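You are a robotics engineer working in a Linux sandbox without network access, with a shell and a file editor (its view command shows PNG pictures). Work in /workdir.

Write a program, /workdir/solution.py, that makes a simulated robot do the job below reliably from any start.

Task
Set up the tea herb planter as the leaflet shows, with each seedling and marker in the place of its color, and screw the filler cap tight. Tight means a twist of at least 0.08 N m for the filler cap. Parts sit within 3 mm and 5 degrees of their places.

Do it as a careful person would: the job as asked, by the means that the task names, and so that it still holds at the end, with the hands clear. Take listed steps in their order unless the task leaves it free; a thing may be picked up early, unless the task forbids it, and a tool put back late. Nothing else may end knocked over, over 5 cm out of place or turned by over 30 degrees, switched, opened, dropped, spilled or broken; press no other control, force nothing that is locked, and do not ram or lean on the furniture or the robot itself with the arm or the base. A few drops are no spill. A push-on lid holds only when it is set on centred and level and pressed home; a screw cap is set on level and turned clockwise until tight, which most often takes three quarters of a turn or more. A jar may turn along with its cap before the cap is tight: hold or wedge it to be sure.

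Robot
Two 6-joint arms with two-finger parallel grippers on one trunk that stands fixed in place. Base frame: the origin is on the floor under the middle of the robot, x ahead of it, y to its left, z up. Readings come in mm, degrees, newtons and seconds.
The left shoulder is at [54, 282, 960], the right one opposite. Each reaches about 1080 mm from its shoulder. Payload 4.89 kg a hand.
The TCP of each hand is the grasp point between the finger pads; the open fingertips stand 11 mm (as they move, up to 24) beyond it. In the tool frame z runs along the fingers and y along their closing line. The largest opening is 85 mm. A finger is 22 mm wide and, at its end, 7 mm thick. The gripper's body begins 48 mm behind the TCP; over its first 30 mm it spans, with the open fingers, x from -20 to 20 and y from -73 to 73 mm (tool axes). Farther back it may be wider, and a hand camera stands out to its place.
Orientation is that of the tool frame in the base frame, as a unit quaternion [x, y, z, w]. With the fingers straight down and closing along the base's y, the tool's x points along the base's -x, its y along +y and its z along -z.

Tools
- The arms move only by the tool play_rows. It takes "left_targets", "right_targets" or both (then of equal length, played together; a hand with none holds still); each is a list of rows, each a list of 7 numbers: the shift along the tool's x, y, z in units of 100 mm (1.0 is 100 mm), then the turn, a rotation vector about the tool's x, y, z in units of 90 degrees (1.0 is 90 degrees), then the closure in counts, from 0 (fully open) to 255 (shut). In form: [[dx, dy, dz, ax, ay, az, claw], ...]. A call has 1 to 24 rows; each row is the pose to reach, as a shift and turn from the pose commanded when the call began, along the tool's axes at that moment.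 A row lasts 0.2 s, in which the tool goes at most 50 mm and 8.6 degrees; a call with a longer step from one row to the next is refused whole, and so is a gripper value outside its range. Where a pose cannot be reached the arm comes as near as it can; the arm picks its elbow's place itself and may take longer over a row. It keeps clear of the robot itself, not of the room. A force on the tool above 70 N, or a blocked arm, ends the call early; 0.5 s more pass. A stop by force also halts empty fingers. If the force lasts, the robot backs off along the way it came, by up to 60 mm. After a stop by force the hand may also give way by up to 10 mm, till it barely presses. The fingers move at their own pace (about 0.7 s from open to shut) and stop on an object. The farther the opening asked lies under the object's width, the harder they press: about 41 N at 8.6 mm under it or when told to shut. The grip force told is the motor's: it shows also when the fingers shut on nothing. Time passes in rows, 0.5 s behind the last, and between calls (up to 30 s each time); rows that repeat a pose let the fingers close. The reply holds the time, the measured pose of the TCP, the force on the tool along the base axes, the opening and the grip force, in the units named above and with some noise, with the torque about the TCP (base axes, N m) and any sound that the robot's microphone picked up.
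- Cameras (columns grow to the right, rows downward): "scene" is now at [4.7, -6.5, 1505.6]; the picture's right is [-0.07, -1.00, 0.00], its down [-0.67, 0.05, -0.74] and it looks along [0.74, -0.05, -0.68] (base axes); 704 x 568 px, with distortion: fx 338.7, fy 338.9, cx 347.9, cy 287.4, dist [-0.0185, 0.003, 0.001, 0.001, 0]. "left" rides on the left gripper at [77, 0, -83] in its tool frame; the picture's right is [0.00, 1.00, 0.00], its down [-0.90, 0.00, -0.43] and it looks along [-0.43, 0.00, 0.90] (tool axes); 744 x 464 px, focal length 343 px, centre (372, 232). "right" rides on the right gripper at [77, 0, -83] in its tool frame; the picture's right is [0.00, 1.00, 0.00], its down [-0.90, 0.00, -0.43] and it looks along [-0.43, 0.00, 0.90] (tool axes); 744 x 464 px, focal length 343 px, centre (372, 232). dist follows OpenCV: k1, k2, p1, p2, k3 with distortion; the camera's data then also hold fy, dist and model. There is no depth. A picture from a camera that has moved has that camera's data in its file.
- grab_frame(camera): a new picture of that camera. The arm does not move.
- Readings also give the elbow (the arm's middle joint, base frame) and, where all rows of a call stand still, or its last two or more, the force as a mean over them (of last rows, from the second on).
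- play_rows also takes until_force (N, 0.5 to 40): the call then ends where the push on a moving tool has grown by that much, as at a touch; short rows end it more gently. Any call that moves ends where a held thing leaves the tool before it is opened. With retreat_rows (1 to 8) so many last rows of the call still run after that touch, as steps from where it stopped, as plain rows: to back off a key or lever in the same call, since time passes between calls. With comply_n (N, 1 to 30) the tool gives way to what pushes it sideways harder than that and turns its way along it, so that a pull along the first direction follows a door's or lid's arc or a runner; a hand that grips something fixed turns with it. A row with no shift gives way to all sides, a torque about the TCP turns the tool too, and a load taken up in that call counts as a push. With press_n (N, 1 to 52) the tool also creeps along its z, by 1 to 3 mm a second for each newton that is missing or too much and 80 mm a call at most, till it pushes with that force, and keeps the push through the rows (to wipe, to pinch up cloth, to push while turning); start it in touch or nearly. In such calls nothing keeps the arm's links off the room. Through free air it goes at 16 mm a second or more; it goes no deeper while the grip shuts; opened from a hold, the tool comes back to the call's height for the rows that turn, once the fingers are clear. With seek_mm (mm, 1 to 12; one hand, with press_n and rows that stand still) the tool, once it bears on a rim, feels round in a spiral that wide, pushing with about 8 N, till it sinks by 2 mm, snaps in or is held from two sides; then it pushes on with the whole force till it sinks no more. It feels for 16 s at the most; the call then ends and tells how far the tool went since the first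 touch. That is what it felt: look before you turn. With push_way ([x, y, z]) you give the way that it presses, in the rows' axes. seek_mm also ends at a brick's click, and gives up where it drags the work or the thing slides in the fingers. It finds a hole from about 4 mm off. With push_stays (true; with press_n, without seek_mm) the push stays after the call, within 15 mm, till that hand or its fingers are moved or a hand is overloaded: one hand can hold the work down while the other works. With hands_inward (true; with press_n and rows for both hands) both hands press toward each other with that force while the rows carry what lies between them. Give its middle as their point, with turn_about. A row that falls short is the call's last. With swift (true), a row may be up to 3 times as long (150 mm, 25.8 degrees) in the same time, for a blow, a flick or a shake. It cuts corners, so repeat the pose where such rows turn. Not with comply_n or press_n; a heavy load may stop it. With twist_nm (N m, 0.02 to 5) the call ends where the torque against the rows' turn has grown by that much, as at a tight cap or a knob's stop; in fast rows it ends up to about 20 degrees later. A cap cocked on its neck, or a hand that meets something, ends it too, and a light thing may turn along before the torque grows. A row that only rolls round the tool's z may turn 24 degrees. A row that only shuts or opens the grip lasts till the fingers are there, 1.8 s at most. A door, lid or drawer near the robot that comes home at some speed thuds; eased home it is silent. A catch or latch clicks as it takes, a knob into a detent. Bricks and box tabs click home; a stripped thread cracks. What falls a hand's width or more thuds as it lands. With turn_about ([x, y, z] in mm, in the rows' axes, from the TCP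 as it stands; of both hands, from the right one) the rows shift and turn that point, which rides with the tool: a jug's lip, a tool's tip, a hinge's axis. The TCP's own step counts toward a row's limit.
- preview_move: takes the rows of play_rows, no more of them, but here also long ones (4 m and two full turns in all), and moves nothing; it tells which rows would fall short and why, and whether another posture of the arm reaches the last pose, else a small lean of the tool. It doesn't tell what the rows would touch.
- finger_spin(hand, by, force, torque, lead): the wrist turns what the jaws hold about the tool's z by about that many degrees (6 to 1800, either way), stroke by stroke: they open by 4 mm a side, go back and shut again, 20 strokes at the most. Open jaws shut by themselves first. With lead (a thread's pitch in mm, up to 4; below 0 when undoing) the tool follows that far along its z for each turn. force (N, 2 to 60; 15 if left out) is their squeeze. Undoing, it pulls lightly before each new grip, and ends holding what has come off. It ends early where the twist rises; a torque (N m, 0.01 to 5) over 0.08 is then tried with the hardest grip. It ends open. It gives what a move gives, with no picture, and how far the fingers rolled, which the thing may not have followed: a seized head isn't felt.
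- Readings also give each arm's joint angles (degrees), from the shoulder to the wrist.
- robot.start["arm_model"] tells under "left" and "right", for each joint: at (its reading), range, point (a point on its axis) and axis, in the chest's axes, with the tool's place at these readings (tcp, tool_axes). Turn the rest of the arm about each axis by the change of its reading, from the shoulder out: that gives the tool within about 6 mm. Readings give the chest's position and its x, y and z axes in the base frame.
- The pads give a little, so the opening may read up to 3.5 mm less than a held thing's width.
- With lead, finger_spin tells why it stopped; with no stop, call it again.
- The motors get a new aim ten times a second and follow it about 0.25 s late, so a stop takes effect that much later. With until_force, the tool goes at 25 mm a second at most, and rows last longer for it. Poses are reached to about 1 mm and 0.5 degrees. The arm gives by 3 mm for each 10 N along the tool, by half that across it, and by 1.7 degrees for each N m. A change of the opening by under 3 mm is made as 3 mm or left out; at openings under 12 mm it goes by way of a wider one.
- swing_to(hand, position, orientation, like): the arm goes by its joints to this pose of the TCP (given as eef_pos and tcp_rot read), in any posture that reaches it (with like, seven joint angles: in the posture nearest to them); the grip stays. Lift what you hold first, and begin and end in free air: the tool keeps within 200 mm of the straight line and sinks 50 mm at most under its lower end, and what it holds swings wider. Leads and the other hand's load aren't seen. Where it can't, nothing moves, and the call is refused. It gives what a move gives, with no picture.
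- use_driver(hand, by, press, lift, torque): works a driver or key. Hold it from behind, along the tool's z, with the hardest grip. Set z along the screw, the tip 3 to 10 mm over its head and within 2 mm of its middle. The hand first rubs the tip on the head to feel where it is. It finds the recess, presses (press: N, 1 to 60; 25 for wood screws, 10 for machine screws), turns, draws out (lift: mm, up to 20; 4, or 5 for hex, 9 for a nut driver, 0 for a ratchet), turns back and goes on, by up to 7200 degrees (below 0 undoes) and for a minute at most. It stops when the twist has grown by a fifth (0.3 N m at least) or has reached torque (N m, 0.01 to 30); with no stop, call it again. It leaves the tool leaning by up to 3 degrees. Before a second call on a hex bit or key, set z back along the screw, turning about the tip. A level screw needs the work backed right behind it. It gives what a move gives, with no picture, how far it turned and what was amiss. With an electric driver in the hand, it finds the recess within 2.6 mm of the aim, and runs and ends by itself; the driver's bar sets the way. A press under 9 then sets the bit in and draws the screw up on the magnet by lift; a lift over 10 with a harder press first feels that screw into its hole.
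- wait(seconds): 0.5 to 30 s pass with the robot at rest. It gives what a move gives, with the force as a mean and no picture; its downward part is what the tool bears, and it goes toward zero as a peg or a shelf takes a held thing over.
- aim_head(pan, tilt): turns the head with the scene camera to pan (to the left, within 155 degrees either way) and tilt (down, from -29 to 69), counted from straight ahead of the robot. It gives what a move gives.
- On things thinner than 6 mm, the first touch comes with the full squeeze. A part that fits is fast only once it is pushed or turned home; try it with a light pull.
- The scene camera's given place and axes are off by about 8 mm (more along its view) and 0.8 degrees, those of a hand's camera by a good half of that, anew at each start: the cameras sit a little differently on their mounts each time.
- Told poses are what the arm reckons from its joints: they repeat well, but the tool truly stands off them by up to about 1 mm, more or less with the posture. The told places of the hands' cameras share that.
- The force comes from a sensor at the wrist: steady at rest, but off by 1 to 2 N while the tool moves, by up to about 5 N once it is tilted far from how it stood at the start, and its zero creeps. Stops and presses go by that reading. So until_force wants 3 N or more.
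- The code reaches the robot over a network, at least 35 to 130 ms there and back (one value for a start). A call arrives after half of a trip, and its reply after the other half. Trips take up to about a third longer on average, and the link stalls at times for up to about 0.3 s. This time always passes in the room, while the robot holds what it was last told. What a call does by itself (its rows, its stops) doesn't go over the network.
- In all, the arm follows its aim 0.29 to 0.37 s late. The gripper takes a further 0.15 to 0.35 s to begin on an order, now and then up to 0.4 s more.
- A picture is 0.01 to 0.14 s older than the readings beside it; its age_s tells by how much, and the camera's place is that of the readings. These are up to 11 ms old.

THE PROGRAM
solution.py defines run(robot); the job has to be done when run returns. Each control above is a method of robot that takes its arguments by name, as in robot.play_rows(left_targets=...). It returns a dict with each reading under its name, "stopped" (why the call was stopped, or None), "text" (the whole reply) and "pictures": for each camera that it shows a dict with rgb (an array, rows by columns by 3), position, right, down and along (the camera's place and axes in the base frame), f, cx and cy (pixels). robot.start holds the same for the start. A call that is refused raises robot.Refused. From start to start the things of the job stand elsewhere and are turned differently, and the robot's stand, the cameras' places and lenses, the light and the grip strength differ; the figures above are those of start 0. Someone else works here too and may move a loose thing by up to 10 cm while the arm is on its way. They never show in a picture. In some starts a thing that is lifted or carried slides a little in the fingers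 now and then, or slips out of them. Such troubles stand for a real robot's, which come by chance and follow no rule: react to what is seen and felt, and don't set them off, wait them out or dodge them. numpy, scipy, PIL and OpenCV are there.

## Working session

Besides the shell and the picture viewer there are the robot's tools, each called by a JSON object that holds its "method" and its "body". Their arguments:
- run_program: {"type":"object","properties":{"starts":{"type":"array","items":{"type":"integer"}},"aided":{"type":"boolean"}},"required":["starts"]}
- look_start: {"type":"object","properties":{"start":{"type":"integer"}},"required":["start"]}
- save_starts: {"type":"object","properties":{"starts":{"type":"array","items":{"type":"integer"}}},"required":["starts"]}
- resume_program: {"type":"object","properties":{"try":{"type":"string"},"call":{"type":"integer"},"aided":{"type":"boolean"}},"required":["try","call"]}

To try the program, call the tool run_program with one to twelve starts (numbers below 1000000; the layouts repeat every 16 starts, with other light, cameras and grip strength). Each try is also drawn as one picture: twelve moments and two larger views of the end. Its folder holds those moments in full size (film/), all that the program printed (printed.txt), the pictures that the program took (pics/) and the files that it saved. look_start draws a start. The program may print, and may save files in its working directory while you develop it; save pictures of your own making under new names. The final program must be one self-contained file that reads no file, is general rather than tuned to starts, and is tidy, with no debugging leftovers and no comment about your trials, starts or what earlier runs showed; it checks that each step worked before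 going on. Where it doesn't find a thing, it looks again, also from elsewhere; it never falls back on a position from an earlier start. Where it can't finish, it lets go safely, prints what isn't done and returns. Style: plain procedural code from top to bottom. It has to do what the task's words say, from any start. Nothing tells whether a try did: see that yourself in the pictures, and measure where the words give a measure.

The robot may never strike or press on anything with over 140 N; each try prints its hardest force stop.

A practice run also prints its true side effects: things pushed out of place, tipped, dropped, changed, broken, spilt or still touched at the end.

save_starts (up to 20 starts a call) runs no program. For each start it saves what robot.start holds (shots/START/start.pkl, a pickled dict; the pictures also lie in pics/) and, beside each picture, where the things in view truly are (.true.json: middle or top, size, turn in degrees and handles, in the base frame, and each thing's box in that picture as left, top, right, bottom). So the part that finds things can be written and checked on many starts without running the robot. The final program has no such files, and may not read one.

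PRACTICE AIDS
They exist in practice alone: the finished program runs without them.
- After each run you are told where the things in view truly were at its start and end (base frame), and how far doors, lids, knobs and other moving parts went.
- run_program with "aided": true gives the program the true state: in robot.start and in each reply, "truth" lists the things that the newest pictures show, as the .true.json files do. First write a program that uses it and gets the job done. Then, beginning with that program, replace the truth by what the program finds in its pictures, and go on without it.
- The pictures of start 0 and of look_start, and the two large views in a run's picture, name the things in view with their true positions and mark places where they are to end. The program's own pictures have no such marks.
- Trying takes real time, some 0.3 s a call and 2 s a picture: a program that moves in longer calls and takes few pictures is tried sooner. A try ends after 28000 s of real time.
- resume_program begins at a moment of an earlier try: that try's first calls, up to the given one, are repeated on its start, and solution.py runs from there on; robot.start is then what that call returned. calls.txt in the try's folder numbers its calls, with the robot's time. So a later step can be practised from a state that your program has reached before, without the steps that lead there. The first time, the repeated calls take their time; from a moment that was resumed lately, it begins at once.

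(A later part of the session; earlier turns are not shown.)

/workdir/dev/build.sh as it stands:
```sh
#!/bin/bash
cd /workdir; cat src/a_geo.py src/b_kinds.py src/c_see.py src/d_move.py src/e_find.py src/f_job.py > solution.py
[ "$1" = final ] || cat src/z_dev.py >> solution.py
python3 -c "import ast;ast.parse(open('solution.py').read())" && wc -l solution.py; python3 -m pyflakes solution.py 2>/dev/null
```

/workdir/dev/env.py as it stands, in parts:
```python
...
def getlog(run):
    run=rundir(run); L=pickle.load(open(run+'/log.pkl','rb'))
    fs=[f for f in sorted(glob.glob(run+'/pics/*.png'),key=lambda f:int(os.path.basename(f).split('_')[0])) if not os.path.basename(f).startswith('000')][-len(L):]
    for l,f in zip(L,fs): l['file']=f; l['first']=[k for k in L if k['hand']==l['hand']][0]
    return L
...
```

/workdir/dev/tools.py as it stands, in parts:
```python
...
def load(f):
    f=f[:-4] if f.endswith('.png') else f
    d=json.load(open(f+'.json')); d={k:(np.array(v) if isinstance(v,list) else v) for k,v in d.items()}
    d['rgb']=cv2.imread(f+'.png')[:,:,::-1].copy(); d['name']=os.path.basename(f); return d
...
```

{"method": "run_program", "body": {"starts": [200,201,202,203,204,205,206,207]}}

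```text
start 200: the program ran to its end; ended at 1062 s after 577 calls; force stops 0; side effects: none; picture: runs/036_start200/film.png
truly, at the start (base frame, mm): planter trough middle [960.0, -59.0, 776.0], turned -82.0 degrees; planter deck middle [766.0, -69.0, 758.0], turned -85.0 degrees; filler strainer middle [719.0, 355.0, 760.0], turned -74.0 degrees; net pot middle [733.0, 171.0, 766.0], turned -103.0 degrees; net pot middle [726.0, 273.0, 766.0], turned -78.0 degrees; net pot middle [810.0, 188.0, 766.0], turned -90.0 degrees; net pot middle [803.0, 281.0, 766.0], turned -92.0 degrees; mint seedling middle [847.0, -331.0, 784.0], turned -96.0 degrees; chamomile seedling middle [736.0, -319.0, 784.0], turned -96.0 degrees; lavender seedling middle [903.0, -337.0, 784.0], turned -96.0 degrees; hibiscus seedling middle [791.0, -325.0, 784.0], turned -96.0 degrees; seedling dome middle [882.0, 192.0, 763.0], turned -98.0 degrees; seedling dome middle [886.0, 275.0, 763.0], turned -88.0 degrees; seedling dome middle [1064.0, 198.0, 763.0], turned -101.0 degrees; seedling dome middle [957.0, 285.0, 763.0], turned -94.0 degrees; mint marker middle [784.0, -388.0, 767.0], turned -96.0 degrees
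truly, at the end (base frame, mm): planter trough middle [769.0, -68.0, 776.0], turned -85.0 degrees; planter deck middle [769.0, -68.0, 822.0], turned -84.0 degrees; net pot middle [785.0, -136.0, 807.0], turned -112.0 degrees; net pot middle [771.0, 1.0, 807.0], turned -118.0 degrees; net pot middle [777.0, -67.0, 807.0], turned -114.0 degrees; net pot middle [764.0, 70.0, 807.0], turned -131.0 degrees; mint seedling middle [764.0, 69.0, 823.0], turned -84.0 degrees; chamomile seedling middle [771.0, 0.0, 823.0], turned -84.0 degrees; lavender seedling middle [778.0, -68.0, 823.0], turned -84.0 degrees; hibiscus seedling middle [785.0, -137.0, 823.0], turned -99.0 degrees; seedling dome middle [784.0, -136.0, 847.0], turned -151.0 degrees; seedling dome middle [778.0, -68.0, 847.0], turned -128.0 degrees; seedling dome middle [763.0, 69.0, 847.0], turned 174.0 degrees; seedling dome middle [771.0, 0.0, 847.0], turned -134.0 degrees; mint marker middle [712.0, 65.0, 820.0], turned -85.0 degrees; chamomile marker middle [719.0, -5.0, 820.0], turned -84.0 degrees
placed 19 cpu 31

start 201: the program ran to its end; ended at 1137 s after 602 calls; force stops 0; side effects: none; picture: runs/036_start201/film.png
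truly, at the start (base frame, mm): planter trough middle [952.0, -49.0, 776.0], turned -83.0 degrees; planter deck middle [753.0, -75.0, 758.0], turned -90.0 degrees; filler strainer middle [800.0, 377.0, 760.0], turned -128.0 degrees; net pot middle [727.0, 198.0, 766.0], turned -98.0 degrees; net pot middle [734.0, 281.0, 766.0], turned -86.0 degrees; net pot middle [814.0, 201.0, 766.0], turned -88.0 degrees; net pot middle [810.0, 273.0, 766.0], turned -90.0 degrees; mint seedling middle [848.0, -320.0, 784.0], turned -85.0 degrees; chamomile seedling middle [736.0, -331.0, 784.0], turned -85.0 degrees; lavender seedling middle [903.0, -315.0, 784.0], turned -85.0 degrees; hibiscus seedling middle [792.0, -326.0, 784.0], turned -85.0 degrees; seedling dome middle [882.0, 189.0, 763.0], turned -90.0 degrees; seedling dome middle [893.0, 304.0, 763.0], turned -86.0 degrees; seedling dome middle [1055.0, 203.0, 763.0], turned -78.0 degrees; seedling dome middle [1085.0, 282.0, 763.0], turned -83.0 degrees; mint marker middle [798.0, -388.0, 767.0], turned -85.0 degrees
truly, at the end (base frame, mm): planter trough middle [767.0, -74.0, 776.0], turned -90.0 degrees; planter deck middle [767.0, -74.0, 822.0], turned -90.0 degrees; net pot middle [776.0, -144.0, 807.0], turned -128.0 degrees; net pot middle [775.0, 63.0, 807.0], turned -131.0 degrees; net pot middle [775.0, -74.0, 807.0], turned -87.0 degrees; net pot middle [775.0, -6.0, 807.0], turned -134.0 degrees; mint seedling middle [776.0, 62.0, 823.0], turned -90.0 degrees; chamomile seedling middle [776.0, -6.0, 823.0], turned -90.0 degrees; lavender seedling middle [775.0, -74.0, 823.0], turned -90.0 degrees; hibiscus seedling middle [777.0, -144.0, 823.0], turned -90.0 degrees; seedling dome middle [775.0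, -143.0, 847.0], turned -120.0 degrees; seedling dome middle [774.0, -6.0, 847.0], turned -131.0 degrees; seedling dome middle [775.0, -74.0, 847.0], turned -152.0 degrees; seedling dome middle [774.0, 63.0, 847.0], turned 172.0 degrees; mint marker middle [723.0, 63.0, 820.0], turned -90.0 degrees; chamomile marker middle [723.0, -6.0, 820.0], turned -90.0 degrees
placed 19 cpu 36 156s not taken strainer; 191s found strainer [769 446 740   0   0]

start 202: the program ran to its end; ended at 1216 s after 634 calls; force stops 0; side effects: none; picture: runs/036_start202/film.png
truly, at the start (base frame, mm): planter trough middle [955.0, -48.0, 776.0], turned -92.0 degrees; planter deck middle [776.0, -52.0, 758.0], turned -93.0 degrees; filler strainer middle [755.0, 370.0, 760.0], turned -110.0 degrees; net pot middle [717.0, 186.0, 766.0], turned -103.0 degrees; net pot middle [714.0, 298.0, 766.0], turned -84.0 degrees; net pot middle [805.0, 198.0, 766.0], turned -91.0 degrees; net pot middle [810.0, 273.0, 766.0], turned -90.0 degrees; mint seedling middle [831.0, -296.0, 784.0], turned -86.0 degrees; chamomile seedling middle [719.0, -303.0, 784.0], turned -86.0 degrees; lavender seedling middle [887.0, -292.0, 784.0], turned -86.0 degrees; hibiscus seedling middle [775.0, -300.0, 784.0], turned -86.0 degrees; seedling dome middle [882.0, 197.0, 763.0], turned -86.0 degrees; seedling dome middle [885.0, 291.0, 763.0], turned -100.0 degrees; seedling dome middle [951.0, 182.0, 763.0], turned -86.0 degrees; seedling dome middle [1034.0, 243.0, 763.0], turned -110.0 degrees; mint marker middle [779.0, -363.0, 767.0], turned -86.0 degrees
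truly, at the end (base frame, mm): planter trough middle [777.0, -51.0, 776.0], turned -93.0 degrees; planter deck middle [778.0, -51.0, 822.0], turned -93.0 degrees; net pot middle [782.0, -121.0, 807.0], turned -120.0 degrees; net pot middle [793.0, 85.0, 807.0], turned -28.0 degrees; net pot middle [786.0, -53.0, 807.0], turned -65.0 degrees; net pot middle [790.0, 16.0, 807.0], turned -43.0 degrees; mint seedling middle [794.0, 85.0, 823.0], turned -93.0 degrees; chamomile seedling middle [790.0, 18.0, 823.0], turned -93.0 degrees; lavender seedling middle [787.0, -53.0, 823.0], turned -93.0 degrees; hibiscus seedling middle [783.0, -120.0, 823.0], turned -93.0 degrees; seedling dome middle [782.0, -121.0, 847.0], turned -135.0 degrees; seedling dome middle [789.0, 16.0, 847.0], turned -59.0 degrees; seedling dome middle [786.0, -52.0, 847.0], turned -134.0 degrees; seedling dome middle [793.0, 84.0, 847.0], turned 157.0 degrees; mint marker middle [741.0, 88.0, 820.0], turned -93.0 degrees; chamomile marker middle [737.0, 19.0, 820.0], turned -93.0 degrees
placed 19 cpu 60 182s not taken cap; 220s found cap [836 387 740   0   0]; 493s fell left [754.1, 191.4, 829.1]; 536s found pot [732 251 740   0   0]; 1137s fell right [803.2, -334.5, 959.7]; 1155s found gauge [ 822 -372  761    1  -69]

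start 203: the program ran to its end; ended at 1090 s after 583 calls; force stops 0; side effects: none; picture: runs/036_start203/film.png
truly, at the start (base frame, mm): planter trough middle [952.0, -57.0, 776.0], turned -98.0 degrees; planter deck middle [775.0, -56.0, 758.0], turned -90.0 degrees; filler strainer middle [814.0, 372.0, 760.0], turned -80.0 degrees; net pot middle [723.0, 182.0, 766.0], turned -106.0 degrees; net pot middle [709.0, 277.0, 766.0], turned -124.0 degrees; net pot middle [810.0, 177.0, 766.0], turned -92.0 degrees; net pot middle [811.0, 273.0, 766.0], turned -94.0 degrees; mint seedling middle [873.0, -347.0, 784.0], turned -63.0 degrees; chamomile seedling middle [774.0, -398.0, 784.0], turned -63.0 degrees; lavender seedling middle [923.0, -322.0, 784.0], turned -63.0 degrees; hibiscus seedling middle [824.0, -373.0, 784.0], turned -63.0 degrees; seedling dome middle [903.0, 180.0, 763.0], turned -98.0 degrees; seedling dome middle [892.0, 305.0, 763.0], turned -64.0 degrees; seedling dome middle [1061.0, 185.0, 763.0], turned -102.0 degrees; seedling dome middle [1006.0, 282.0, 763.0], turned -54.0 degrees; mint marker middle [852.0, -429.0, 767.0], turned -63.0 degrees
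truly, at the end (base frame, mm): planter trough middle [777.0, -54.0, 776.0], turned -89.0 degrees; planter deck middle [778.0, -55.0, 822.0], turned -89.0 degrees; net pot middle [786.0, -55.0, 807.0], turned -106.0 degrees; net pot middle [784.0, 82.0, 807.0], turned -168.0 degrees; net pot middle [787.0, -125.0, 807.0], turned -77.0 degrees; net pot middle [785.0, 13.0, 807.0], turned -139.0 degrees; mint seedling middle [785.0, 81.0, 823.0], turned -59.0 degrees; chamomile seedling middle [786.0, 12.0, 823.0], turned -60.0 degrees; lavender seedling middle [788.0, -56.0, 823.0], turned -60.0 degrees; hibiscus seedling middle [788.0, -125.0, 823.0], turned -60.0 degrees; seedling dome middle [787.0, -125.0, 847.0], turned -128.0 degrees; seedling dome middle [785.0, 13.0, 847.0], turned -109.0 degrees; seedling dome middle [787.0, -55.0, 847.0], turned -138.0 degrees; seedling dome middle [784.0, 82.0, 847.0], turned -99.0 degrees; mint marker middle [732.0, 82.0, 820.0], turned -89.0 degrees; chamomile marker middle [734.0, 12.0, 820.0], turned -89.0 degrees
placed 19 cpu 31

start 204: the program ran to its end; ended at 1060 s after 571 calls; force stops 0; side effects: none; picture: runs/036_start204/film.png
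truly, at the start (base frame, mm): planter trough middle [934.0, -64.0, 776.0], turned -95.0 degrees; planter deck middle [761.0, -47.0, 758.0], turned -89.0 degrees; filler strainer middle [785.0, 373.0, 760.0], turned -104.0 degrees; net pot middle [722.0, 178.0, 766.0], turned -92.0 degrees; net pot middle [704.0, 317.0, 766.0], turned -101.0 degrees; net pot middle [803.0, 199.0, 766.0], turned -100.0 degrees; net pot middle [810.0, 273.0, 766.0], turned -90.0 degrees; mint seedling middle [890.0, -325.0, 784.0], turned -71.0 degrees; chamomile seedling middle [784.0, -361.0, 784.0], turned -71.0 degrees; lavender seedling middle [943.0, -306.0, 784.0], turned -71.0 degrees; hibiscus seedling middle [837.0, -343.0, 784.0], turned -71.0 degrees; seedling dome middle [887.0, 198.0, 763.0], turned -87.0 degrees; seedling dome middle [886.0, 288.0, 763.0], turned -86.0 degrees; seedling dome middle [1063.0, 183.0, 763.0], turned -64.0 degrees; seedling dome middle [1010.0, 292.0, 763.0], turned -92.0 degrees; mint marker middle [858.0, -402.0, 767.0], turned -71.0 degrees
truly, at the end (base frame, mm): planter trough middle [767.0, -46.0, 776.0], turned -89.0 degrees; planter deck middle [767.0, -46.0, 822.0], turned -89.0 degrees; net pot middle [777.0, -116.0, 807.0], turned -62.0 degrees; net pot middle [771.0, 91.0, 807.0], turned -144.0 degrees; net pot middle [775.0, -46.0, 807.0], turned -98.0 degrees; net pot middle [773.0, 22.0, 807.0], turned -133.0 degrees; mint seedling middle [772.0, 90.0, 823.0], turned -74.0 degrees; chamomile seedling middle [774.0, 22.0, 823.0], turned -74.0 degrees; lavender seedling middle [775.0, -46.0, 823.0], turned -74.0 degrees; hibiscus seedling middle [779.0, -116.0, 823.0], turned -73.0 degrees; seedling dome middle [778.0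, -116.0, 847.0], turned -115.0 degrees; seedling dome middle [775.0, -46.0, 847.0], turned -129.0 degrees; seedling dome middle [773.0, 22.0, 847.0], turned -152.0 degrees; seedling dome middle [771.0, 91.0, 847.0], turned -136.0 degrees; mint marker middle [720.0, 89.0, 820.0], turned -89.0 degrees; chamomile marker middle [722.0, 21.0, 820.0], turned -88.0 degrees
placed 19 cpu 32

start 205: the program ran to its end; ended at 1058 s after 569 calls; force stops 0; side effects: none; picture: runs/036_start205/film.png
truly, at the start (base frame, mm): planter trough middle [961.0, -79.0, 776.0], turned -91.0 degrees; planter deck middle [765.0, -59.0, 758.0], turned -92.0 degrees; filler strainer middle [780.0, 364.0, 760.0], turned -122.0 degrees; net pot middle [734.0, 199.0, 766.0], turned -88.0 degrees; net pot middle [730.0, 288.0, 766.0], turned -80.0 degrees; net pot middle [807.0, 192.0, 766.0], turned -89.0 degrees; net pot middle [810.0, 273.0, 766.0], turned -90.0 degrees; mint seedling middle [856.0, -337.0, 784.0], turned -93.0 degrees; chamomile seedling middle [744.0, -332.0, 784.0], turned -93.0 degrees; lavender seedling middle [912.0, -339.0, 784.0], turned -93.0 degrees; hibiscus seedling middle [800.0, -334.0, 784.0], turned -93.0 degrees; seedling dome middle [900.0, 173.0, 763.0], turned -75.0 degrees; seedling dome middle [884.0, 258.0, 763.0], turned -72.0 degrees; seedling dome middle [1034.0, 161.0, 763.0], turned -65.0 degrees; seedling dome middle [1016.0, 270.0, 763.0], turned -91.0 degrees; mint marker middle [797.0, -397.0, 767.0], turned -93.0 degrees
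truly, at the end (base frame, mm): planter trough middle [768.0, -58.0, 776.0], turned -91.0 degrees; planter deck middle [768.0, -58.0, 822.0], turned -91.0 degrees; net pot middle [775.0, -60.0, 807.0], turned -59.0 degrees; net pot middle [778.0, 79.0, 807.0], turned -36.0 degrees; net pot middle [775.0, -128.0, 807.0], turned -108.0 degrees; net pot middle [777.0, 9.0, 807.0], turned -37.0 degrees; mint seedling middle [778.0, 79.0, 823.0], turned -91.0 degrees; chamomile seedling middle [777.0, 10.0, 823.0], turned -91.0 degrees; lavender seedling middle [777.0, -59.0, 823.0], turned -91.0 degrees; hibiscus seedling middle [775.0, -128.0, 823.0], turned -91.0 degrees; seedling dome middle [775.0, -128.0, 847.0], turned -107.0 degrees; seedling dome middle [776.0, -60.0, 847.0], turned -119.0 degrees; seedling dome middle [777.0, 9.0, 847.0], turned -170.0 degrees; seedling dome middle [777.0, 79.0, 847.0], turned -137.0 degrees; mint marker middle [726.0, 79.0, 820.0], turned -91.0 degrees; chamomile marker middle [724.0, 10.0, 820.0], turned -91.0 degrees
placed 19 cpu 31

start 206: the program ran to its end; ended at 1028 s after 566 calls; force stops 0; side effects: none; picture: runs/036_start206/film.png
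truly, at the start (base frame, mm): planter trough middle [952.0, -68.0, 776.0], turned -91.0 degrees; planter deck middle [760.0, -42.0, 758.0], turned -92.0 degrees; filler strainer middle [769.0, 366.0, 760.0], turned -103.0 degrees; net pot middle [727.0, 189.0, 766.0], turned -108.0 degrees; net pot middle [730.0, 282.0, 766.0], turned -77.0 degrees; net pot middle [814.0, 185.0, 766.0], turned -92.0 degrees; net pot middle [821.0, 276.0, 766.0], turned -87.0 degrees; mint seedling middle [864.0, -334.0, 784.0], turned -73.0 degrees; chamomile seedling middle [757.0, -367.0, 784.0], turned -73.0 degrees; lavender seedling middle [917.0, -318.0, 784.0], turned -73.0 degrees; hibiscus seedling middle [810.0, -351.0, 784.0], turned -73.0 degrees; seedling dome middle [888.0, 172.0, 763.0], turned -94.0 degrees; seedling dome middle [896.0, 249.0, 763.0], turned -94.0 degrees; seedling dome middle [975.0, 160.0, 763.0], turned -96.0 degrees; seedling dome middle [1036.0, 305.0, 763.0], turned -77.0 degrees; mint marker middle [829.0, -411.0, 767.0], turned -73.0 degrees
truly, at the end (base frame, mm): planter trough middle [767.0, -41.0, 776.0], turned -91.0 degrees; planter deck middle [767.0, -40.0, 822.0], turned -91.0 degrees; net pot middle [776.0, -41.0, 807.0], turned -34.0 degrees; net pot middle [778.0, 96.0, 807.0], turned -34.0 degrees; net pot middle [774.0, -111.0, 807.0], turned -64.0 degrees; net pot middle [778.0, 27.0, 807.0], turned -43.0 degrees; mint seedling middle [779.0, 96.0, 823.0], turned -77.0 degrees; chamomile seedling middle [779.0, 27.0, 823.0], turned -76.0 degrees; lavender seedling middle [777.0, -41.0, 823.0], turned -76.0 degrees; hibiscus seedling middle [775.0, -110.0, 823.0], turned -76.0 degrees; seedling dome middle [774.0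, -111.0, 847.0], turned 176.0 degrees; seedling dome middle [778.0, 28.0, 847.0], turned -51.0 degrees; seedling dome middle [776.0, -41.0, 847.0], turned -143.0 degrees; seedling dome middle [778.0, 96.0, 847.0], turned -169.0 degrees; mint marker middle [726.0, 98.0, 820.0], turned -91.0 degrees; chamomile marker middle [725.0, 29.0, 820.0], turned -91.0 degrees
placed 19 cpu 31

start 207: the program ran to its end; ended at 1104 s after 578 calls; force stops 0; side effects: none; picture: runs/036_start207/film.png
truly, at the start (base frame, mm): planter trough middle [926.0, -47.0, 776.0], turned -89.0 degrees; planter deck middle [769.0, -57.0, 758.0], turned -89.0 degrees; filler strainer middle [814.0, 389.0, 760.0], turned -75.0 degrees; net pot middle [705.0, 183.0, 766.0], turned -94.0 degrees; net pot middle [716.0, 324.0, 766.0], turned -104.0 degrees; net pot middle [793.0, 177.0, 766.0], turned -84.0 degrees; net pot middle [799.0, 262.0, 766.0], turned -97.0 degrees; mint seedling middle [865.0, -329.0, 784.0], turned -102.0 degrees; chamomile seedling middle [756.0, -305.0, 784.0], turned -102.0 degrees; lavender seedling middle [920.0, -342.0, 784.0], turned -102.0 degrees; hibiscus seedling middle [810.0, -317.0, 784.0], turned -102.0 degrees; seedling dome middle [905.0, 201.0, 763.0], turned -92.0 degrees; seedling dome middle [888.0, 284.0, 763.0], turned -112.0 degrees; seedling dome middle [1019.0, 181.0, 763.0], turned -74.0 degrees; seedling dome middle [1054.0, 280.0, 763.0], turned -113.0 degrees; mint marker middle [797.0, -379.0, 767.0], turned -102.0 degrees
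truly, at the end (base frame, mm): planter trough middle [771.0, -57.0, 776.0], turned -89.0 degrees; planter deck middle [771.0, -57.0, 822.0], turned -89.0 degrees; net pot middle [779.0, -58.0, 807.0], turned -108.0 degrees; net pot middle [777.0, 79.0, 807.0], turned -148.0 degrees; net pot middle [780.0, -127.0, 807.0], turned -68.0 degrees; net pot middle [778.0, 10.0, 807.0], turned -142.0 degrees; mint seedling middle [778.0, 80.0, 823.0], turned -104.0 degrees; chamomile seedling middle [779.0, 11.0, 823.0], turned -104.0 degrees; lavender seedling middle [779.0, -58.0, 823.0], turned -104.0 degrees; hibiscus seedling middle [780.0, -127.0, 823.0], turned -104.0 degrees; seedling dome middle [780.0, -127.0, 847.0], turned -122.0 degrees; seedling dome middle [778.0, 10.0, 847.0], turned -156.0 degrees; seedling dome middle [779.0, -59.0, 847.0], turned -89.0 degrees; seedling dome middle [778.0, 79.0, 847.0], turned 146.0 degrees; mint marker middle [725.0, 79.0, 820.0], turned -89.0 degrees; chamomile marker middle [726.0, 11.0, 820.0], turned -89.0 degrees
placed 19 cpu 30
```

View /workdir/runs/036_start202/film.png

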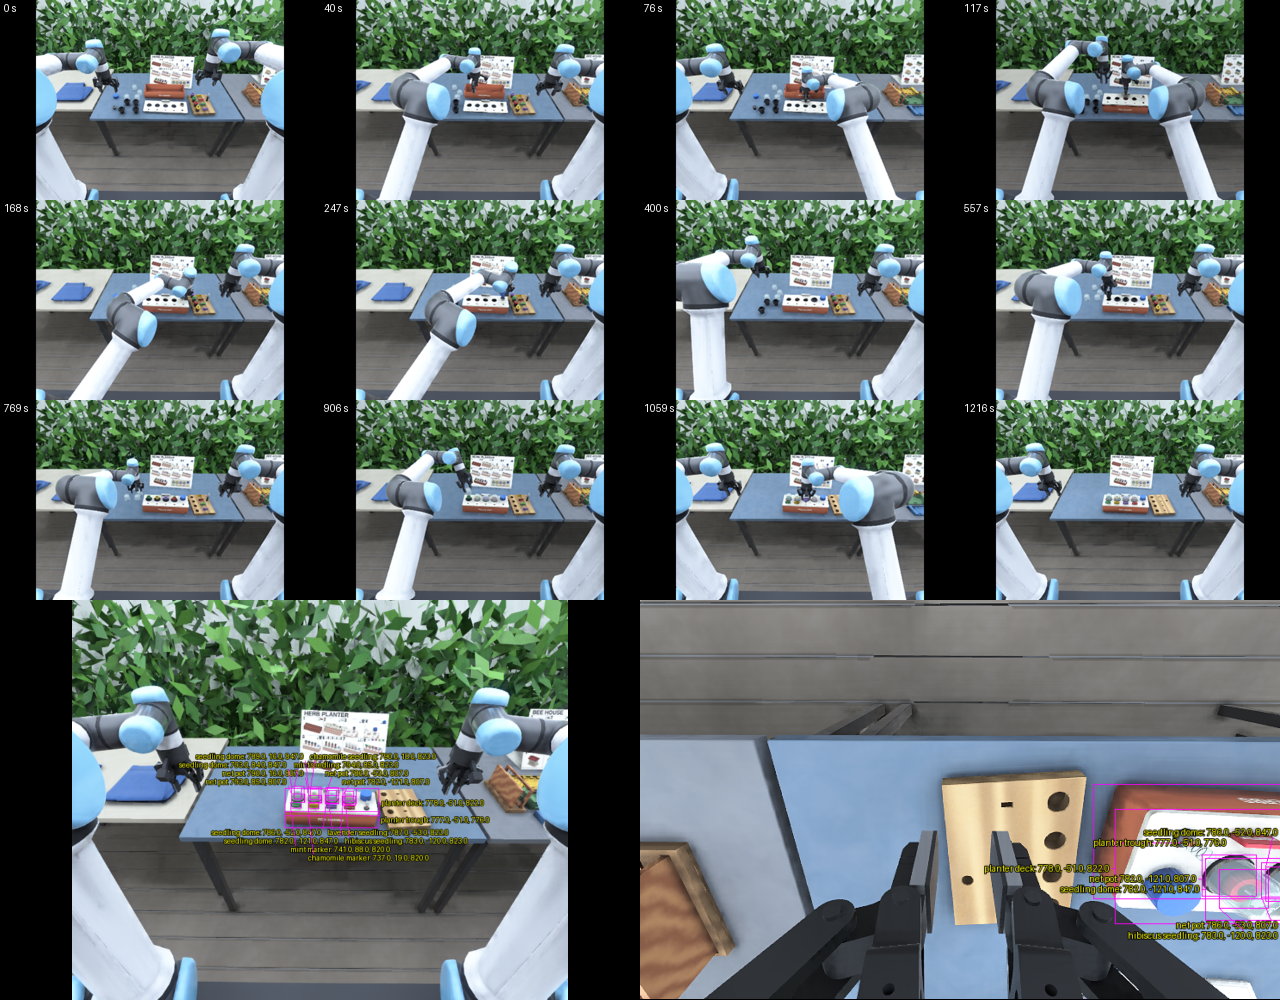

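```bash
cd /workdir; ls runs/036_start202 runs/036_start202/film; cat runs/036_start202/printed.txt; grep -n "spin_cap" runs/036*/trace.txt; cp -r src src_v3
```

```text
runs/036_start202:
calls.txt
film
film.png
log.pkl
pics
printed.txt
solution.py
trace.txt

runs/036_start202/film:
00_0s.png
01_40s.png
02_76s.png
03_117s.png
04_168s.png
05_247s.png
06_400s.png
07_557s.png
08_769s.png
09_906s.png
10_1059s.png
11_1216s.png
placed 19 cpu 60 182s not taken cap; 220s found cap [836 387 740   0   0]; 493s fell left [754.1, 191.4, 829.1]; 536s found pot [732 251 740   0   0]; 1137s fell right [803.2, -334.5, 959.7]; 1155s found gauge [ 822 -372  761    1  -69]
runs/036_start200/trace.txt:88: 301.2 spin_cap 714.0 z 857.8
runs/036_start201/trace.txt:109: 359.6 spin_cap 721.0 z 858.2
runs/036_start202/trace.txt:106: 341.0 spin_cap 707.0 z 856.9
runs/036_start203/trace.txt:89: 304.0 spin_cap 706.0 z 857.6
runs/036_start204/trace.txt:88: 296.7 spin_cap 712.0 z 857.8
runs/036_start205/trace.txt:88: 303.1 spin_cap 713.0 z 859.2
runs/036_start206/trace.txt:88: 289.9 spin_cap 709.0 z 857.8
runs/036_start207/trace.txt:94: 324.2 spin_cap 716.0 z 859.6
```

```bash
cd /workdir; ls shots/100 shots/100/pics; python3 - <<'E'
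import json,glob
f=sorted(glob.glob('shots/100/pics/*scene*.true.json'))[0]
d=json.load(open(f)); print(type(d)); 
t=d if isinstance(d,list) else d.get('things',d)
print(json.dumps(t)[:900])
E
python3 - <<'E'
import cv2,numpy as np,glob
ims=[]
for s in range(100,116):
    im=cv2.imread(sorted(glob.glob(f'/workdir/shots/{s}/pics/*scene.png'))[0])
    ims.append(cv2.resize(im[130:330,270:470],None,fx=1.9,fy=1.9,interpolation=cv2.INTER_CUBIC))
cv2.imwrite('/workdir/v/a.png',np.vstack([np.hstack(ims[i:i+4]) for i in range(0,16,4)]))
E
```

```text
shots/100:
pics
start.pkl

shots/100/pics:
000_left.json
000_left.png
000_left.true.json
000_right.json
000_right.png
000_right.true.json
000_scene.json
000_scene.png
000_scene.true.json
<class 'dict'>
[{"name": "planter trough", "centre": [964.0, -69.0, 776.0], "size": [360.0, 130.0, 72.0], "yaw": -101.0, "tilt": 0, "foot_top_z": [740.0, 812.0], "box": [296, 227, 413, 279]}, {"name": "planter deck", "centre": [751.0, -72.0, 758.0], "size": [360.0, 130.0, 36.0], "yaw": -85.0, "tilt": 0, "foot_top_z": [740.0, 776.0], "box": [297, 283, 428, 328]}, {"name": "filler strainer", "centre": [799.0, 328.0, 760.0], "size": [33.0, 33.0, 40.0], "yaw": -92.0, "tilt": 0, "foot_top_z": [740.0, 780.0], "box": [217, 287, 228, 302]}, {"name": "net pot", "centre": [701.0, 175.0, 766.0], "size": [54.0, 54.0, 53.0], "yaw": -85.0, "tilt": 0, "foot_top_z": [740.0, 793.0], "box": [261, 304, 280, 327]}, {"name": "net pot", "centre": [716.0, 280.0, 766.0], "size": [54.0, 54.0, 53.0], "yaw": -74.0, "tilt": 0, "foot_top_z": [740.0, 793.0], "box": [222, 302, 242, 324]}, {"name": "net pot", "centre": [783.0, 176.0,
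```

View /workdir/v/a.png

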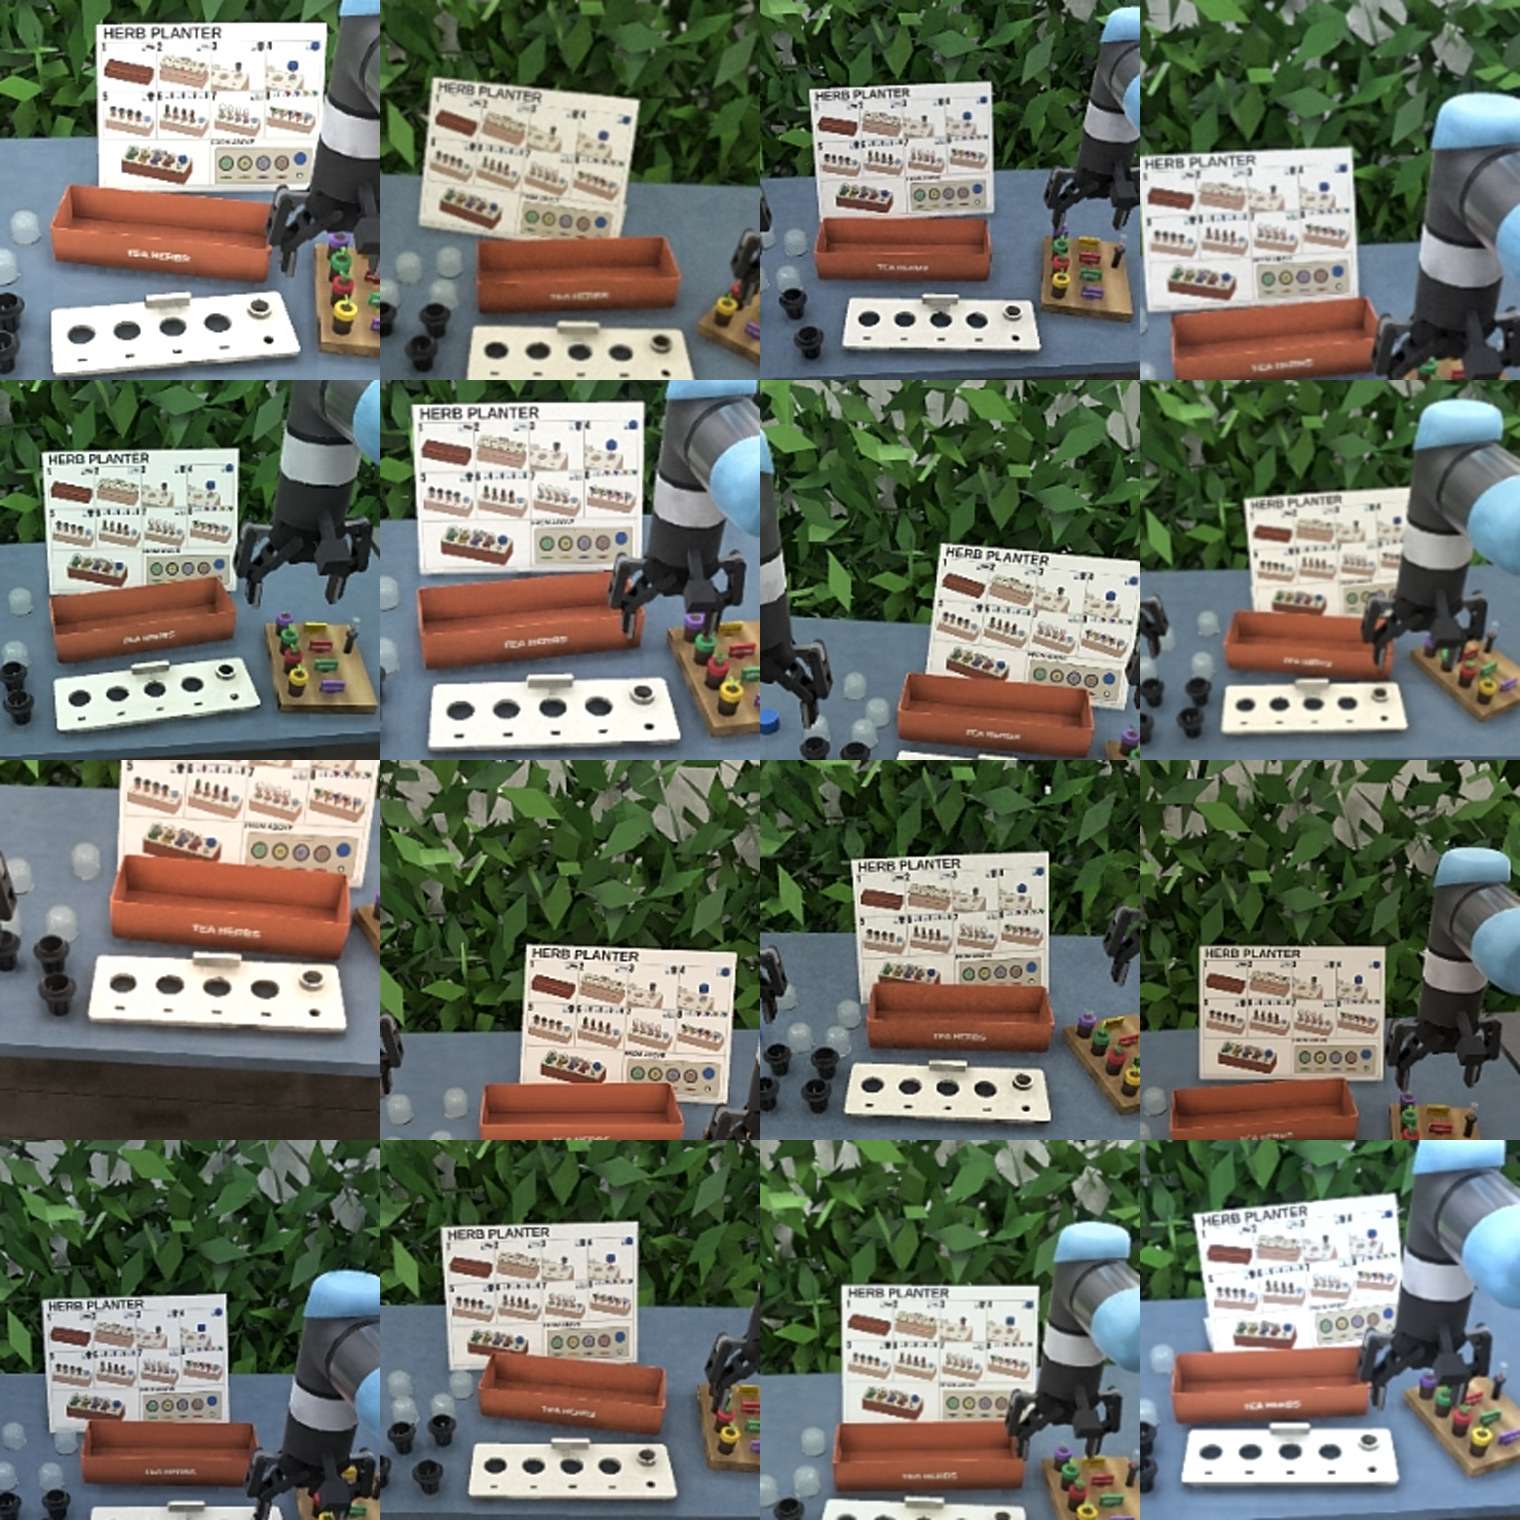

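```bash
cd /workdir; cat dev/x7.py; cat dev/exp.sh; cat dev/t26.py; for r in 033_start17 033_start22 033_start24; do echo $r; cat runs/$r/printed.txt | cut -c1-2500; done
```

```text
DEV['drop'] = dict(strainer=1, cap=1, seedling=4, dome=4, marker=4, gauge=1)
real_place = place
MISSING = []
def place(robot, kind, seat):
    if kind.split()[-1] in ('seedling', 'dome') and seat[1, 3] in MISSING: return
    try:
        real_place(robot, kind, seat)
    except Trouble as t:
        note('TROUBLE', t)
        if kind == 'cap': DEV['nocap'] = 1
        if kind == 'pot': MISSING.append(seat[1, 3])
        clear_hands(robot)
        KIT[home_of(kind)].remove(kind); DEV['dropped'] = None
        if kind not in KIT['left'] + KIT['right']: KIT['left'].append('x'); KIT['left'].pop()
real_screw = screw_cap_tight
def screw_cap_tight(robot):
    if not DEV.get('nocap'): real_screw(robot)
#!/bin/bash
# exp.sh file: build with hooks, then replace real_run by the experiment
cd /workdir; dev/build.sh >/dev/null; cat $1 >> solution.py; python3 -m pyflakes solution.py 2>/dev/null | grep -v redefin
# planner diagnosis: t26.py run clock kind
exec(open('/workdir/dev/env.py').read())
def P5(T): return np.r_[T[:3, 3], tilt_of(T), np.degrees(np.arctan2(T[1, 2], T[0, 2]))].round().astype(int)
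def diagnose(run,clock,kind,p):
    L=getlog(run); l=[l for l in L if l['read']['clock']<=clock+1][-1]; V(l)
    T=pose(*p[:3],yaw=p[4])@pose(pitch=p[3]); name=kind.split()[-1]
    print('==',kind,p,'loose',[(k[:1]+k.split()[-1][0],*U[:2,3].round().astype(int).tolist()) for k,U in LOOSE if norm(U[:2,3]-p[:2])<130],'deck',FIXED['deck'][:2,3])
    solids=obstacles(set_up()+LOOSE)
    turns=[pose(yaw=y) for y in ([0] if name=='marker' else range(-180,180,15))]
    for hand in ('left','right'):
        o=[]
        for i,g in enumerate(GRIPS[name]):
            for lean in g['leans']:
                c,f=best_pose(hand,[T@t for t in turns],grip_pose(g,lean),g['wide'],solids,9999)
                if f is not None: o.append(f"{i}:{lean}"+('x' if c>=BLOCKED else ''))
        print(hand,*o)
    return T
if __name__=='__main__':
    diagnose('033_start17',5139,'green marker',[760,-338,770,92,-47])
    diagnose('033_start22',4026,'yellow marker',[919,-228,742,90,-66])
    diagnose('033_start22',1580,'green seedling',[850,-229,752,86,-111])
    diagnose('033_start24',426,'cap',[874,50,767,180,12])
    diagnose('033_start24',4554,'gauge',[816,-391,770,86,160])
    diagnose('033_start22',763,'cap',[883,-236,763,90,-30])
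    print([P5(s)[:2].tolist() for s in free_spots(pose(883,-236))])
033_start17
placed 12 cpu 1347 137s not taken strainer; 170s found strainer [776 439 740   0   0]; 194s DROP strainer [794 277 809]; 236s found strainer [771 399 740   0   0]; 303s DROP cap [875 117 836]; 344s found cap [990 121 740   0   0]; 344s TROUBLE there is no way to take the cap where it is; 544s DROP green seedling [ 883 -249  838]; 638s found green seedling [ 872 -249  739    0  112]; 706s DROP yellow seedling [ 797 -212  859]; 1006s TROUBLE the yellow seedling is nowhere to be seen; 1035s DROP purple seedling [ 874 -200  838]; 1110s found purple seedling [ 862 -200  740    0    0]; 1121s not taken purple seedling; 1238s found purple seedling [ 862 -200  740    0    0]; 1248s not taken purple seedling; 1346s found purple seedling [ 862 -201  740    0    0]; 1358s not taken purple seedling; 1481s found purple seedling [ 862 -201  740    0    0]; 1492s not taken purple seedling; 1535s found purple seedling [ 862 -201  740    0    0]; 1554s not taken purple seedling; 1631s found purple seedling [ 862 -201  740    0    0]; 1642s not taken purple seedling; 1737s found purple seedling [ 862 -200  740    0    0]; 1747s not taken purple seedling; 1792s found purple seedling [ 862 -200  740    0    0]; 1812s not taken purple seedling; 1913s found purple seedling [ 862 -201  740    0    0]; 1923s not taken purple seedling; 1967s found purple seedling [ 862 -201  740    0    0]; 1967s TROUBLE the purple seedling does not get into its place; 2006s DROP red seedling [ 832 -264  838]; 2207s found red seedling [ 820 -264  742    0    0]; 2221s not taken red seedling; 2430s found red seedling [ 820 -263  740    0    0]; 2444s not taken red seedling; 2657s found red seedling [ 820 -264  740    0    0]; 2671s not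 taken red seedling; 2856s found red seedling [ 820 -264  741    0    0]; 2876s not taken red seedling; 3087s found red seedling [ 820 -264  740    0    0]; 3101s not taken red seedling; 3313s found red seedling [ 820 -264  740    0    0]; 3327s not taken red seedling; 3514s found red seedling [ 820 -264  740    0    0]; 3534s not taken red seedling; 3706s found red seedling [ 820 -264  740    0    0]; 3719s not taken red seedling; 3888s found red seedling [ 820 -263  740    0  -72]; 3902s not taken red seedling; 4135s found red seedling [ 820 -263  739    1  -96]; 4135s TROUBLE the red seedling does not get into its place; 4171s DROP dome [830 -57 854]; 4224s stuck; 4358s stuck; 4378s found dome [895 202 741   0   0]; 4446s not taken dome; 4461s found dome [985 169 7
033_start22
placed 11 cpu 591 163s DROP strainer [794 130 826]; 507s TROUBLE the strainer is nowhere to be seen; 542s DROP cap [836 -40 854]; 561s found cap [808 -32 854 151 -64]; 643s found cap [ 899 -200  763   90   30]; 707s found cap [ 922 -187  763   90 -150]; 763s found cap [ 883 -236  763   90  -30]; 828s found cap [ 878 -238  763   90  -30]; 894s found cap [ 903 -253  763   90  149]; 953s found cap [ 898 -179  763   90  -29]; 1016s found cap [ 896 -179  763   90   29]; 1077s found cap [ 917 -158  763   90 -150]; 1131s found cap [ 885 -209  763   90  -29]; 1131s TROUBLE the cap does not get into its place; 1335s DROP green seedling [ 885 -218  838]; 1580s found green seedling [ 850 -229  752   86 -111]; 1580s TROUBLE there is no way to take the green seedling where it is; 1614s DROP yellow seedling [ 812 -214  847]; 1848s TROUBLE the yellow seedling is nowhere to be seen; 1878s DROP purple seedling [ 877 -220  838]; 2020s found purple seedling [ 865 -220  739    0    0]; 2085s DROP red seedling [ 815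 -226  847]; 2304s TROUBLE the red seedling is nowhere to be seen; 2338s DROP dome [828 -53 878]; 2665s TROUBLE the dome is nowhere to be seen; 2703s DROP dome [735 153 822]; 3046s TROUBLE the dome is nowhere to be seen; 3074s DROP dome [857 211 755]; 3121s stuck; 3256s stuck; 3275s found dome [903 272 740   0   0]; 3345s DROP dome [874 105 755]; 3394s stuck; 3558s found dome [1023  303  764   90  -32]; 3618s found dome [883 331 764  90 150]; 3680s found dome [778 319 740   0   0]; 3749s DROP green marker [ 800 -244  847]; 3915s found green marker [ 796 -248  821    0    0]; 3986s DROP yellow marker [ 817 -222  838]; 4026s found yellow marker [ 919 -228  742   90  -66]; 4026s TROUBLE there is no way to take the yellow marker where it is; 4061s DROP purple marker [ 723 -160  847]; 4149s found purple marker [ 720 -166  820    0    0]; 4212s DROP red marker [ 881 -390  819]; 4232s found red marker [ 882 -398  765    0    0]; 4299s DROP gauge [ 890 -469  865]; 4577s found gauge [ 736 -500  747   86 -115]
033_start24
placed 12 cpu 635 162s DROP strainer [786 -10 836]; 345s found strainer [731 171 740   0   0]; 345s TROUBLE there is no way to take the strainer where it is; 384s DROP cap [878  60 830]; 426s found cap [874  50 767 180  12]; 426s TROUBLE there is no way to take the cap where it is; 642s DROP green seedling [804 -74 853]; 905s TROUBLE the green seedling is nowhere to be seen; 934s DROP yellow seedling [ 748 -320  816]; 1094s TROUBLE the yellow seedling is nowhere to be seen; 1125s DROP purple seedling [ 840 -181  847]; 1345s found purple seedling [ 827 -182  819    0    0]; 1411s DROP red seedling [ 796 -200  847]; 1695s TROUBLE the red seedling is nowhere to be seen; 1731s DROP dome [818 -92 878]; 1772s found dome [ 970 -149  740    0    0]; 1837s DROP dome [860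 116 836]; 1879s found dome [ 905  298  764   90 -140]; 1934s found dome [779 337 740   0   0]; 2008s DROP dome [842  68 841]; 2048s found dome [910 164 787 180 -24]; 2113s found dome [ 818  281  764   90 -151]; 2168s found dome [760 242 740   0   0]; 2236s DROP dome [898 102 755]; 2281s stuck; 2417s stuck; 2440s found dome [1065  195  740    0    0]; 2511s DROP green marker [ 737 -128  883]; 2718s found green marker [ 740 -123  820    0    0]; 2806s DROP yellow marker [ 787 -173  886]; 2995s found yellow marker [ 768 -223  822   90  -54]; 3043s does not sit yellow marker; 3086s found yellow marker [715  -5 798   0   0]; 3122s DROP purple marker [719 -93 838]; 3284s TROUBLE the purple marker is nowhere to be seen; 3317s DROP red marker [ 768 -232  838]; 3541s found red marker [ 770 -238  821    0    0]; 3625s stuck; 3815s found red marker [ 767 -237  821    4  -12]; 3907s stuck; 4093s found red marker [ 769 -237  821    0    0]; 4185s stuck; 4395s found red marker [ 767 -237  821    3  -14]; 4462s DROP gauge [ 820 -390  865]; 4554s found gauge [ 816 -391  770   86  160]; 4554s TROUBLE there is no way to take the gauge where it is
```

```bash
cd /workdir; time python3 dev/t23.py 033_start24,033_start22,033_start17 seedling 2>&1 | cut -c1-200 | head -60
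```

```text
Still running in the background as job /tmp/bash_jobs.1000/47a9d8af3a73 (pid 10041).
```

```bash
cd /workdir; kill -- -$(cat /tmp/bash_jobs.1000/47a9d8af3a73/pid); cat /tmp/bash_jobs.1000/47a9d8af3a73/stdout | head -30; awk '$1>1100 && $1<1125' runs/033_start17/trace.txt | cut -c1-220; awk '$1>2200 && $1<2225' runs/033_start17/trace.txt | cut -c1-220; python3 - <<'E'
exec(open('/workdir/dev/env.py').read())
for r in ('033_start17','033_start22','033_start24'):
    L=getlog(r); prev=None; o=[]
    for l in L:
        if l['tag'].startswith('hunt') and l['tag']!=prev: o.append(f"{l['n']}:{l['tag'][5:]}")
        prev=l['tag']
    print(r,' '.join(x.replace(' ','_') for x in o))
E
```

```text
1101.5 look 149 right hunt:purple seedling w 85.1 gf 0.1
1109.8 look 150 right hunt:purple seedling w 85.1 gf 0.1
1109.8 colour_spots ([ 863.8 -197.2  771.1] [ 856.9 -209.1  821.9] [ 826.5 -211.7  866.7])
1109.8 any_pose purple seedling point [ 876.6 -222.1  860.9] -> [ 862 -200  740    0    0] 0.49
1109.8 NOTE found purple seedling [ 862 -200  740    0    0]
1109.8 plan_move right purple seedling at [ 862 -200  740    0    0] w30 [ 0. 10.] -> [775 -57 784   0 161] [ 1. 10.]
1115.2 set_fingers right 48 -> 48.0 gf 0.1
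1120.6 look 151 right take:purple seedling w 48.0 gf 0.0
1120.6 refit take purple seedling share 0.38 moved [-0.2 -0.2  0. ]
1120.6 NOTE not taken purple seedling
1123.3 look 152 right hunt:purple seedling w 85.1 gf 0.0
2207.0 look 283 right hunt:red seedling w 85.1 gf 0.0
2207.0 colour_spots ([ 819.9 -262.5  781.8] [ 796.4 -265.8  831.7] [ 813.8 -299.1  743. ] [ 853.2 -253.   743. ])
2207.0 any_pose red seedling point [ 813.8 -299.1  743. ] -> [ 820 -264  740    0    0] 0.57
2207.0 NOTE found red seedling [ 820 -264  742    0    0]
2207.0 plan_move right red seedling at [ 820 -264  742    0    0] w30 [-75.  10.] -> [ 776 -126  784    0  161] [ 1. 10.]
2212.2 set_fingers right 48 -> 48.3 gf 0.0
2220.8 look 284 right take:red seedling w 48.3 gf 0.1
2220.8 refit take red seedling share 0.41 moved [-0.4  1.3  0. ]
2220.8 NOTE not taken red seedling
033_start17 26:strainer 34:strainer 47:cap 77:green_seedling 96:yellow_seedling 142:purple_seedling 152:purple_seedling 168:purple_seedling 181:purple_seedling 197:purple_seedling 204:purple_seedling 214:purple_seedling 227:purple_seedling 234:purple_seedling 247:purple_seedling 257:red_seedling 285:red_seedling 313:red_seedling 341:red_seedling 366:red_seedling 394:red_seedling 422:red_seedling 447:red_seedling 469:red_seedling 491:red_seedling 527:dome 536:dome 540:dome 544:dome 549:dome 559:dome 570:dome 578:dome 583:dome 594:green_marker 600:green_marker 609:purple_marker 658:red_marker 689:gauge
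033_start22 27:strainer 82:cap 87:cap 92:cap 97:cap 102:cap 107:cap 112:cap 117:cap 122:cap 127:cap 154:green_seedling 191:yellow_seedling 231:purple_seedling 256:red_seedling 296:dome 348:dome 405:dome 418:dome 426:dome 431:dome 441:green_marker 469:yellow_marker 479:purple_marker 498:red_marker 508:gauge
033_start24 27:strainer 61:cap 91:green_seedling 134:yellow_seedling 165:purple_seedling 202:red_seedling 245:dome 258:dome 266:dome 276:dome 284:dome 289:dome 301:dome 311:green_marker 348:yellow_marker 375:yellow_marker 385:purple_marker 416:red_marker 446:red_marker 470:red_marker 494:red_marker 525:gauge
```

```bash
cd /workdir; (N=3 python3 dev/t23.py 033_start17 seedling 77 96 142 257 2>&1 | cut -c1-200; cp v/a.png v/b.png) ; N=3 python3 dev/t23.py 033_start22 seedling 154 191 231 256 2>&1 | cut -c1-200; cp v/a.png v/c.png;  N=3 python3 dev/t23.py 033_start24 seedling 91 134 165 202 2>&1 | cut -c1-200; python3 -c "
import cv2,numpy as np
ims=[cv2.imread('/workdir/v/'+n+'.png') for n in 'bca']; h=max(i.shape[0] for i in ims)
ims=[cv2.copyMakeBorder(i,0,h-i.shape[0],0,0,0) for i in ims]
cv2.imwrite('/workdir/v/a.png',cv2.resize(np.hstack(ims),None,fx=.5,fy=.5,interpolation=cv2.INTER_AREA))"
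```

```text
77 green seedling 0.72 [ 871 -248  740    0    0] d54 err 1 t0 | 0.71 [ 871 -248  740    0    0] d51 err 1 t0 | 0.71 [ 871 -248  740    0    0] d4 err 1 t0 15s
96 yellow seedling 0.77 [ 698 -339  751   85   56] d106 err 1 t85 | 0.75 [ 698 -340  751   85   56] d100 err 1 t85 | 0.75 [ 698 -340  751   85   56] d68 err 1 t85 15s
142 purple seedling 0.71 [ 862 -200  739    0    0] d53 err 1 t0 | 0.71 [ 862 -200  739    0    0] d6 err 1 t0 | 0.70 [ 862 -200  740    0    0] d58 err 1 t0 12s
257 red seedling 0.67 [ 820 -264  740    0    0] d57 err 0 t0 | 0.66 [ 820 -264  740    0    0] d8 err 0 t0 | 0.18 [ 796 -263  800  148   -1] d57 err 12 t0 13s
154 green seedling 0.73 [ 850 -229  751   85 -110] d76 err 1 t85 | 0.73 [ 850 -229  751   85 -110] d94 err 1 t85 | 0.66 [ 850 -229  750   84 -110] d47 err 1 t85 11s
191 yellow seedling 0.78 [ 942 -152  750   83 -157] d74 err 1 t85 | 0.76 [ 943 -152  751   85 -157] d106 err 1 t85 | 0.76 [ 942 -152  750   83 -157] d82 err 1 t85 8s
231 purple seedling 0.64 [ 865 -220  739    0    0] d5 err 1 t0 | 0.64 [ 865 -220  740    0    0] d57 err 0 t0 | 0.61 [ 865 -220  739    0    0] d58 err 1 t0 12s
256 red seedling 0.65 [ 973 -190  751   85 -167] d124 err 1 t85 | 0.15 [ 835 -280  751   85   78] d81 err 101 t85 5s
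91 green seedling 0.82 [ 883 -238  751   85    4] d196 err 2 t85 | 0.82 [ 883 -238  751   85    4] d232 err 2 t85 2s
134 yellow seedling  0s
165 purple seedling 0.70 [ 827 -182  820    0    0] d76 err 1 t0 | 0.67 [ 827 -182  819    0    0] d49 err 1 t0 | 0.51 [ 884 -238  751   85    5] d78 err 151 t0 11s
202 red seedling 0.74 [ 778 -199  830   85  171] d87 err 1 t85 | 0.53 [ 726 -193  778    0    0] d83 err 23 t85 | 0.13 [ 648 -192  758   72   84] d125 err 116 t85 15s
```

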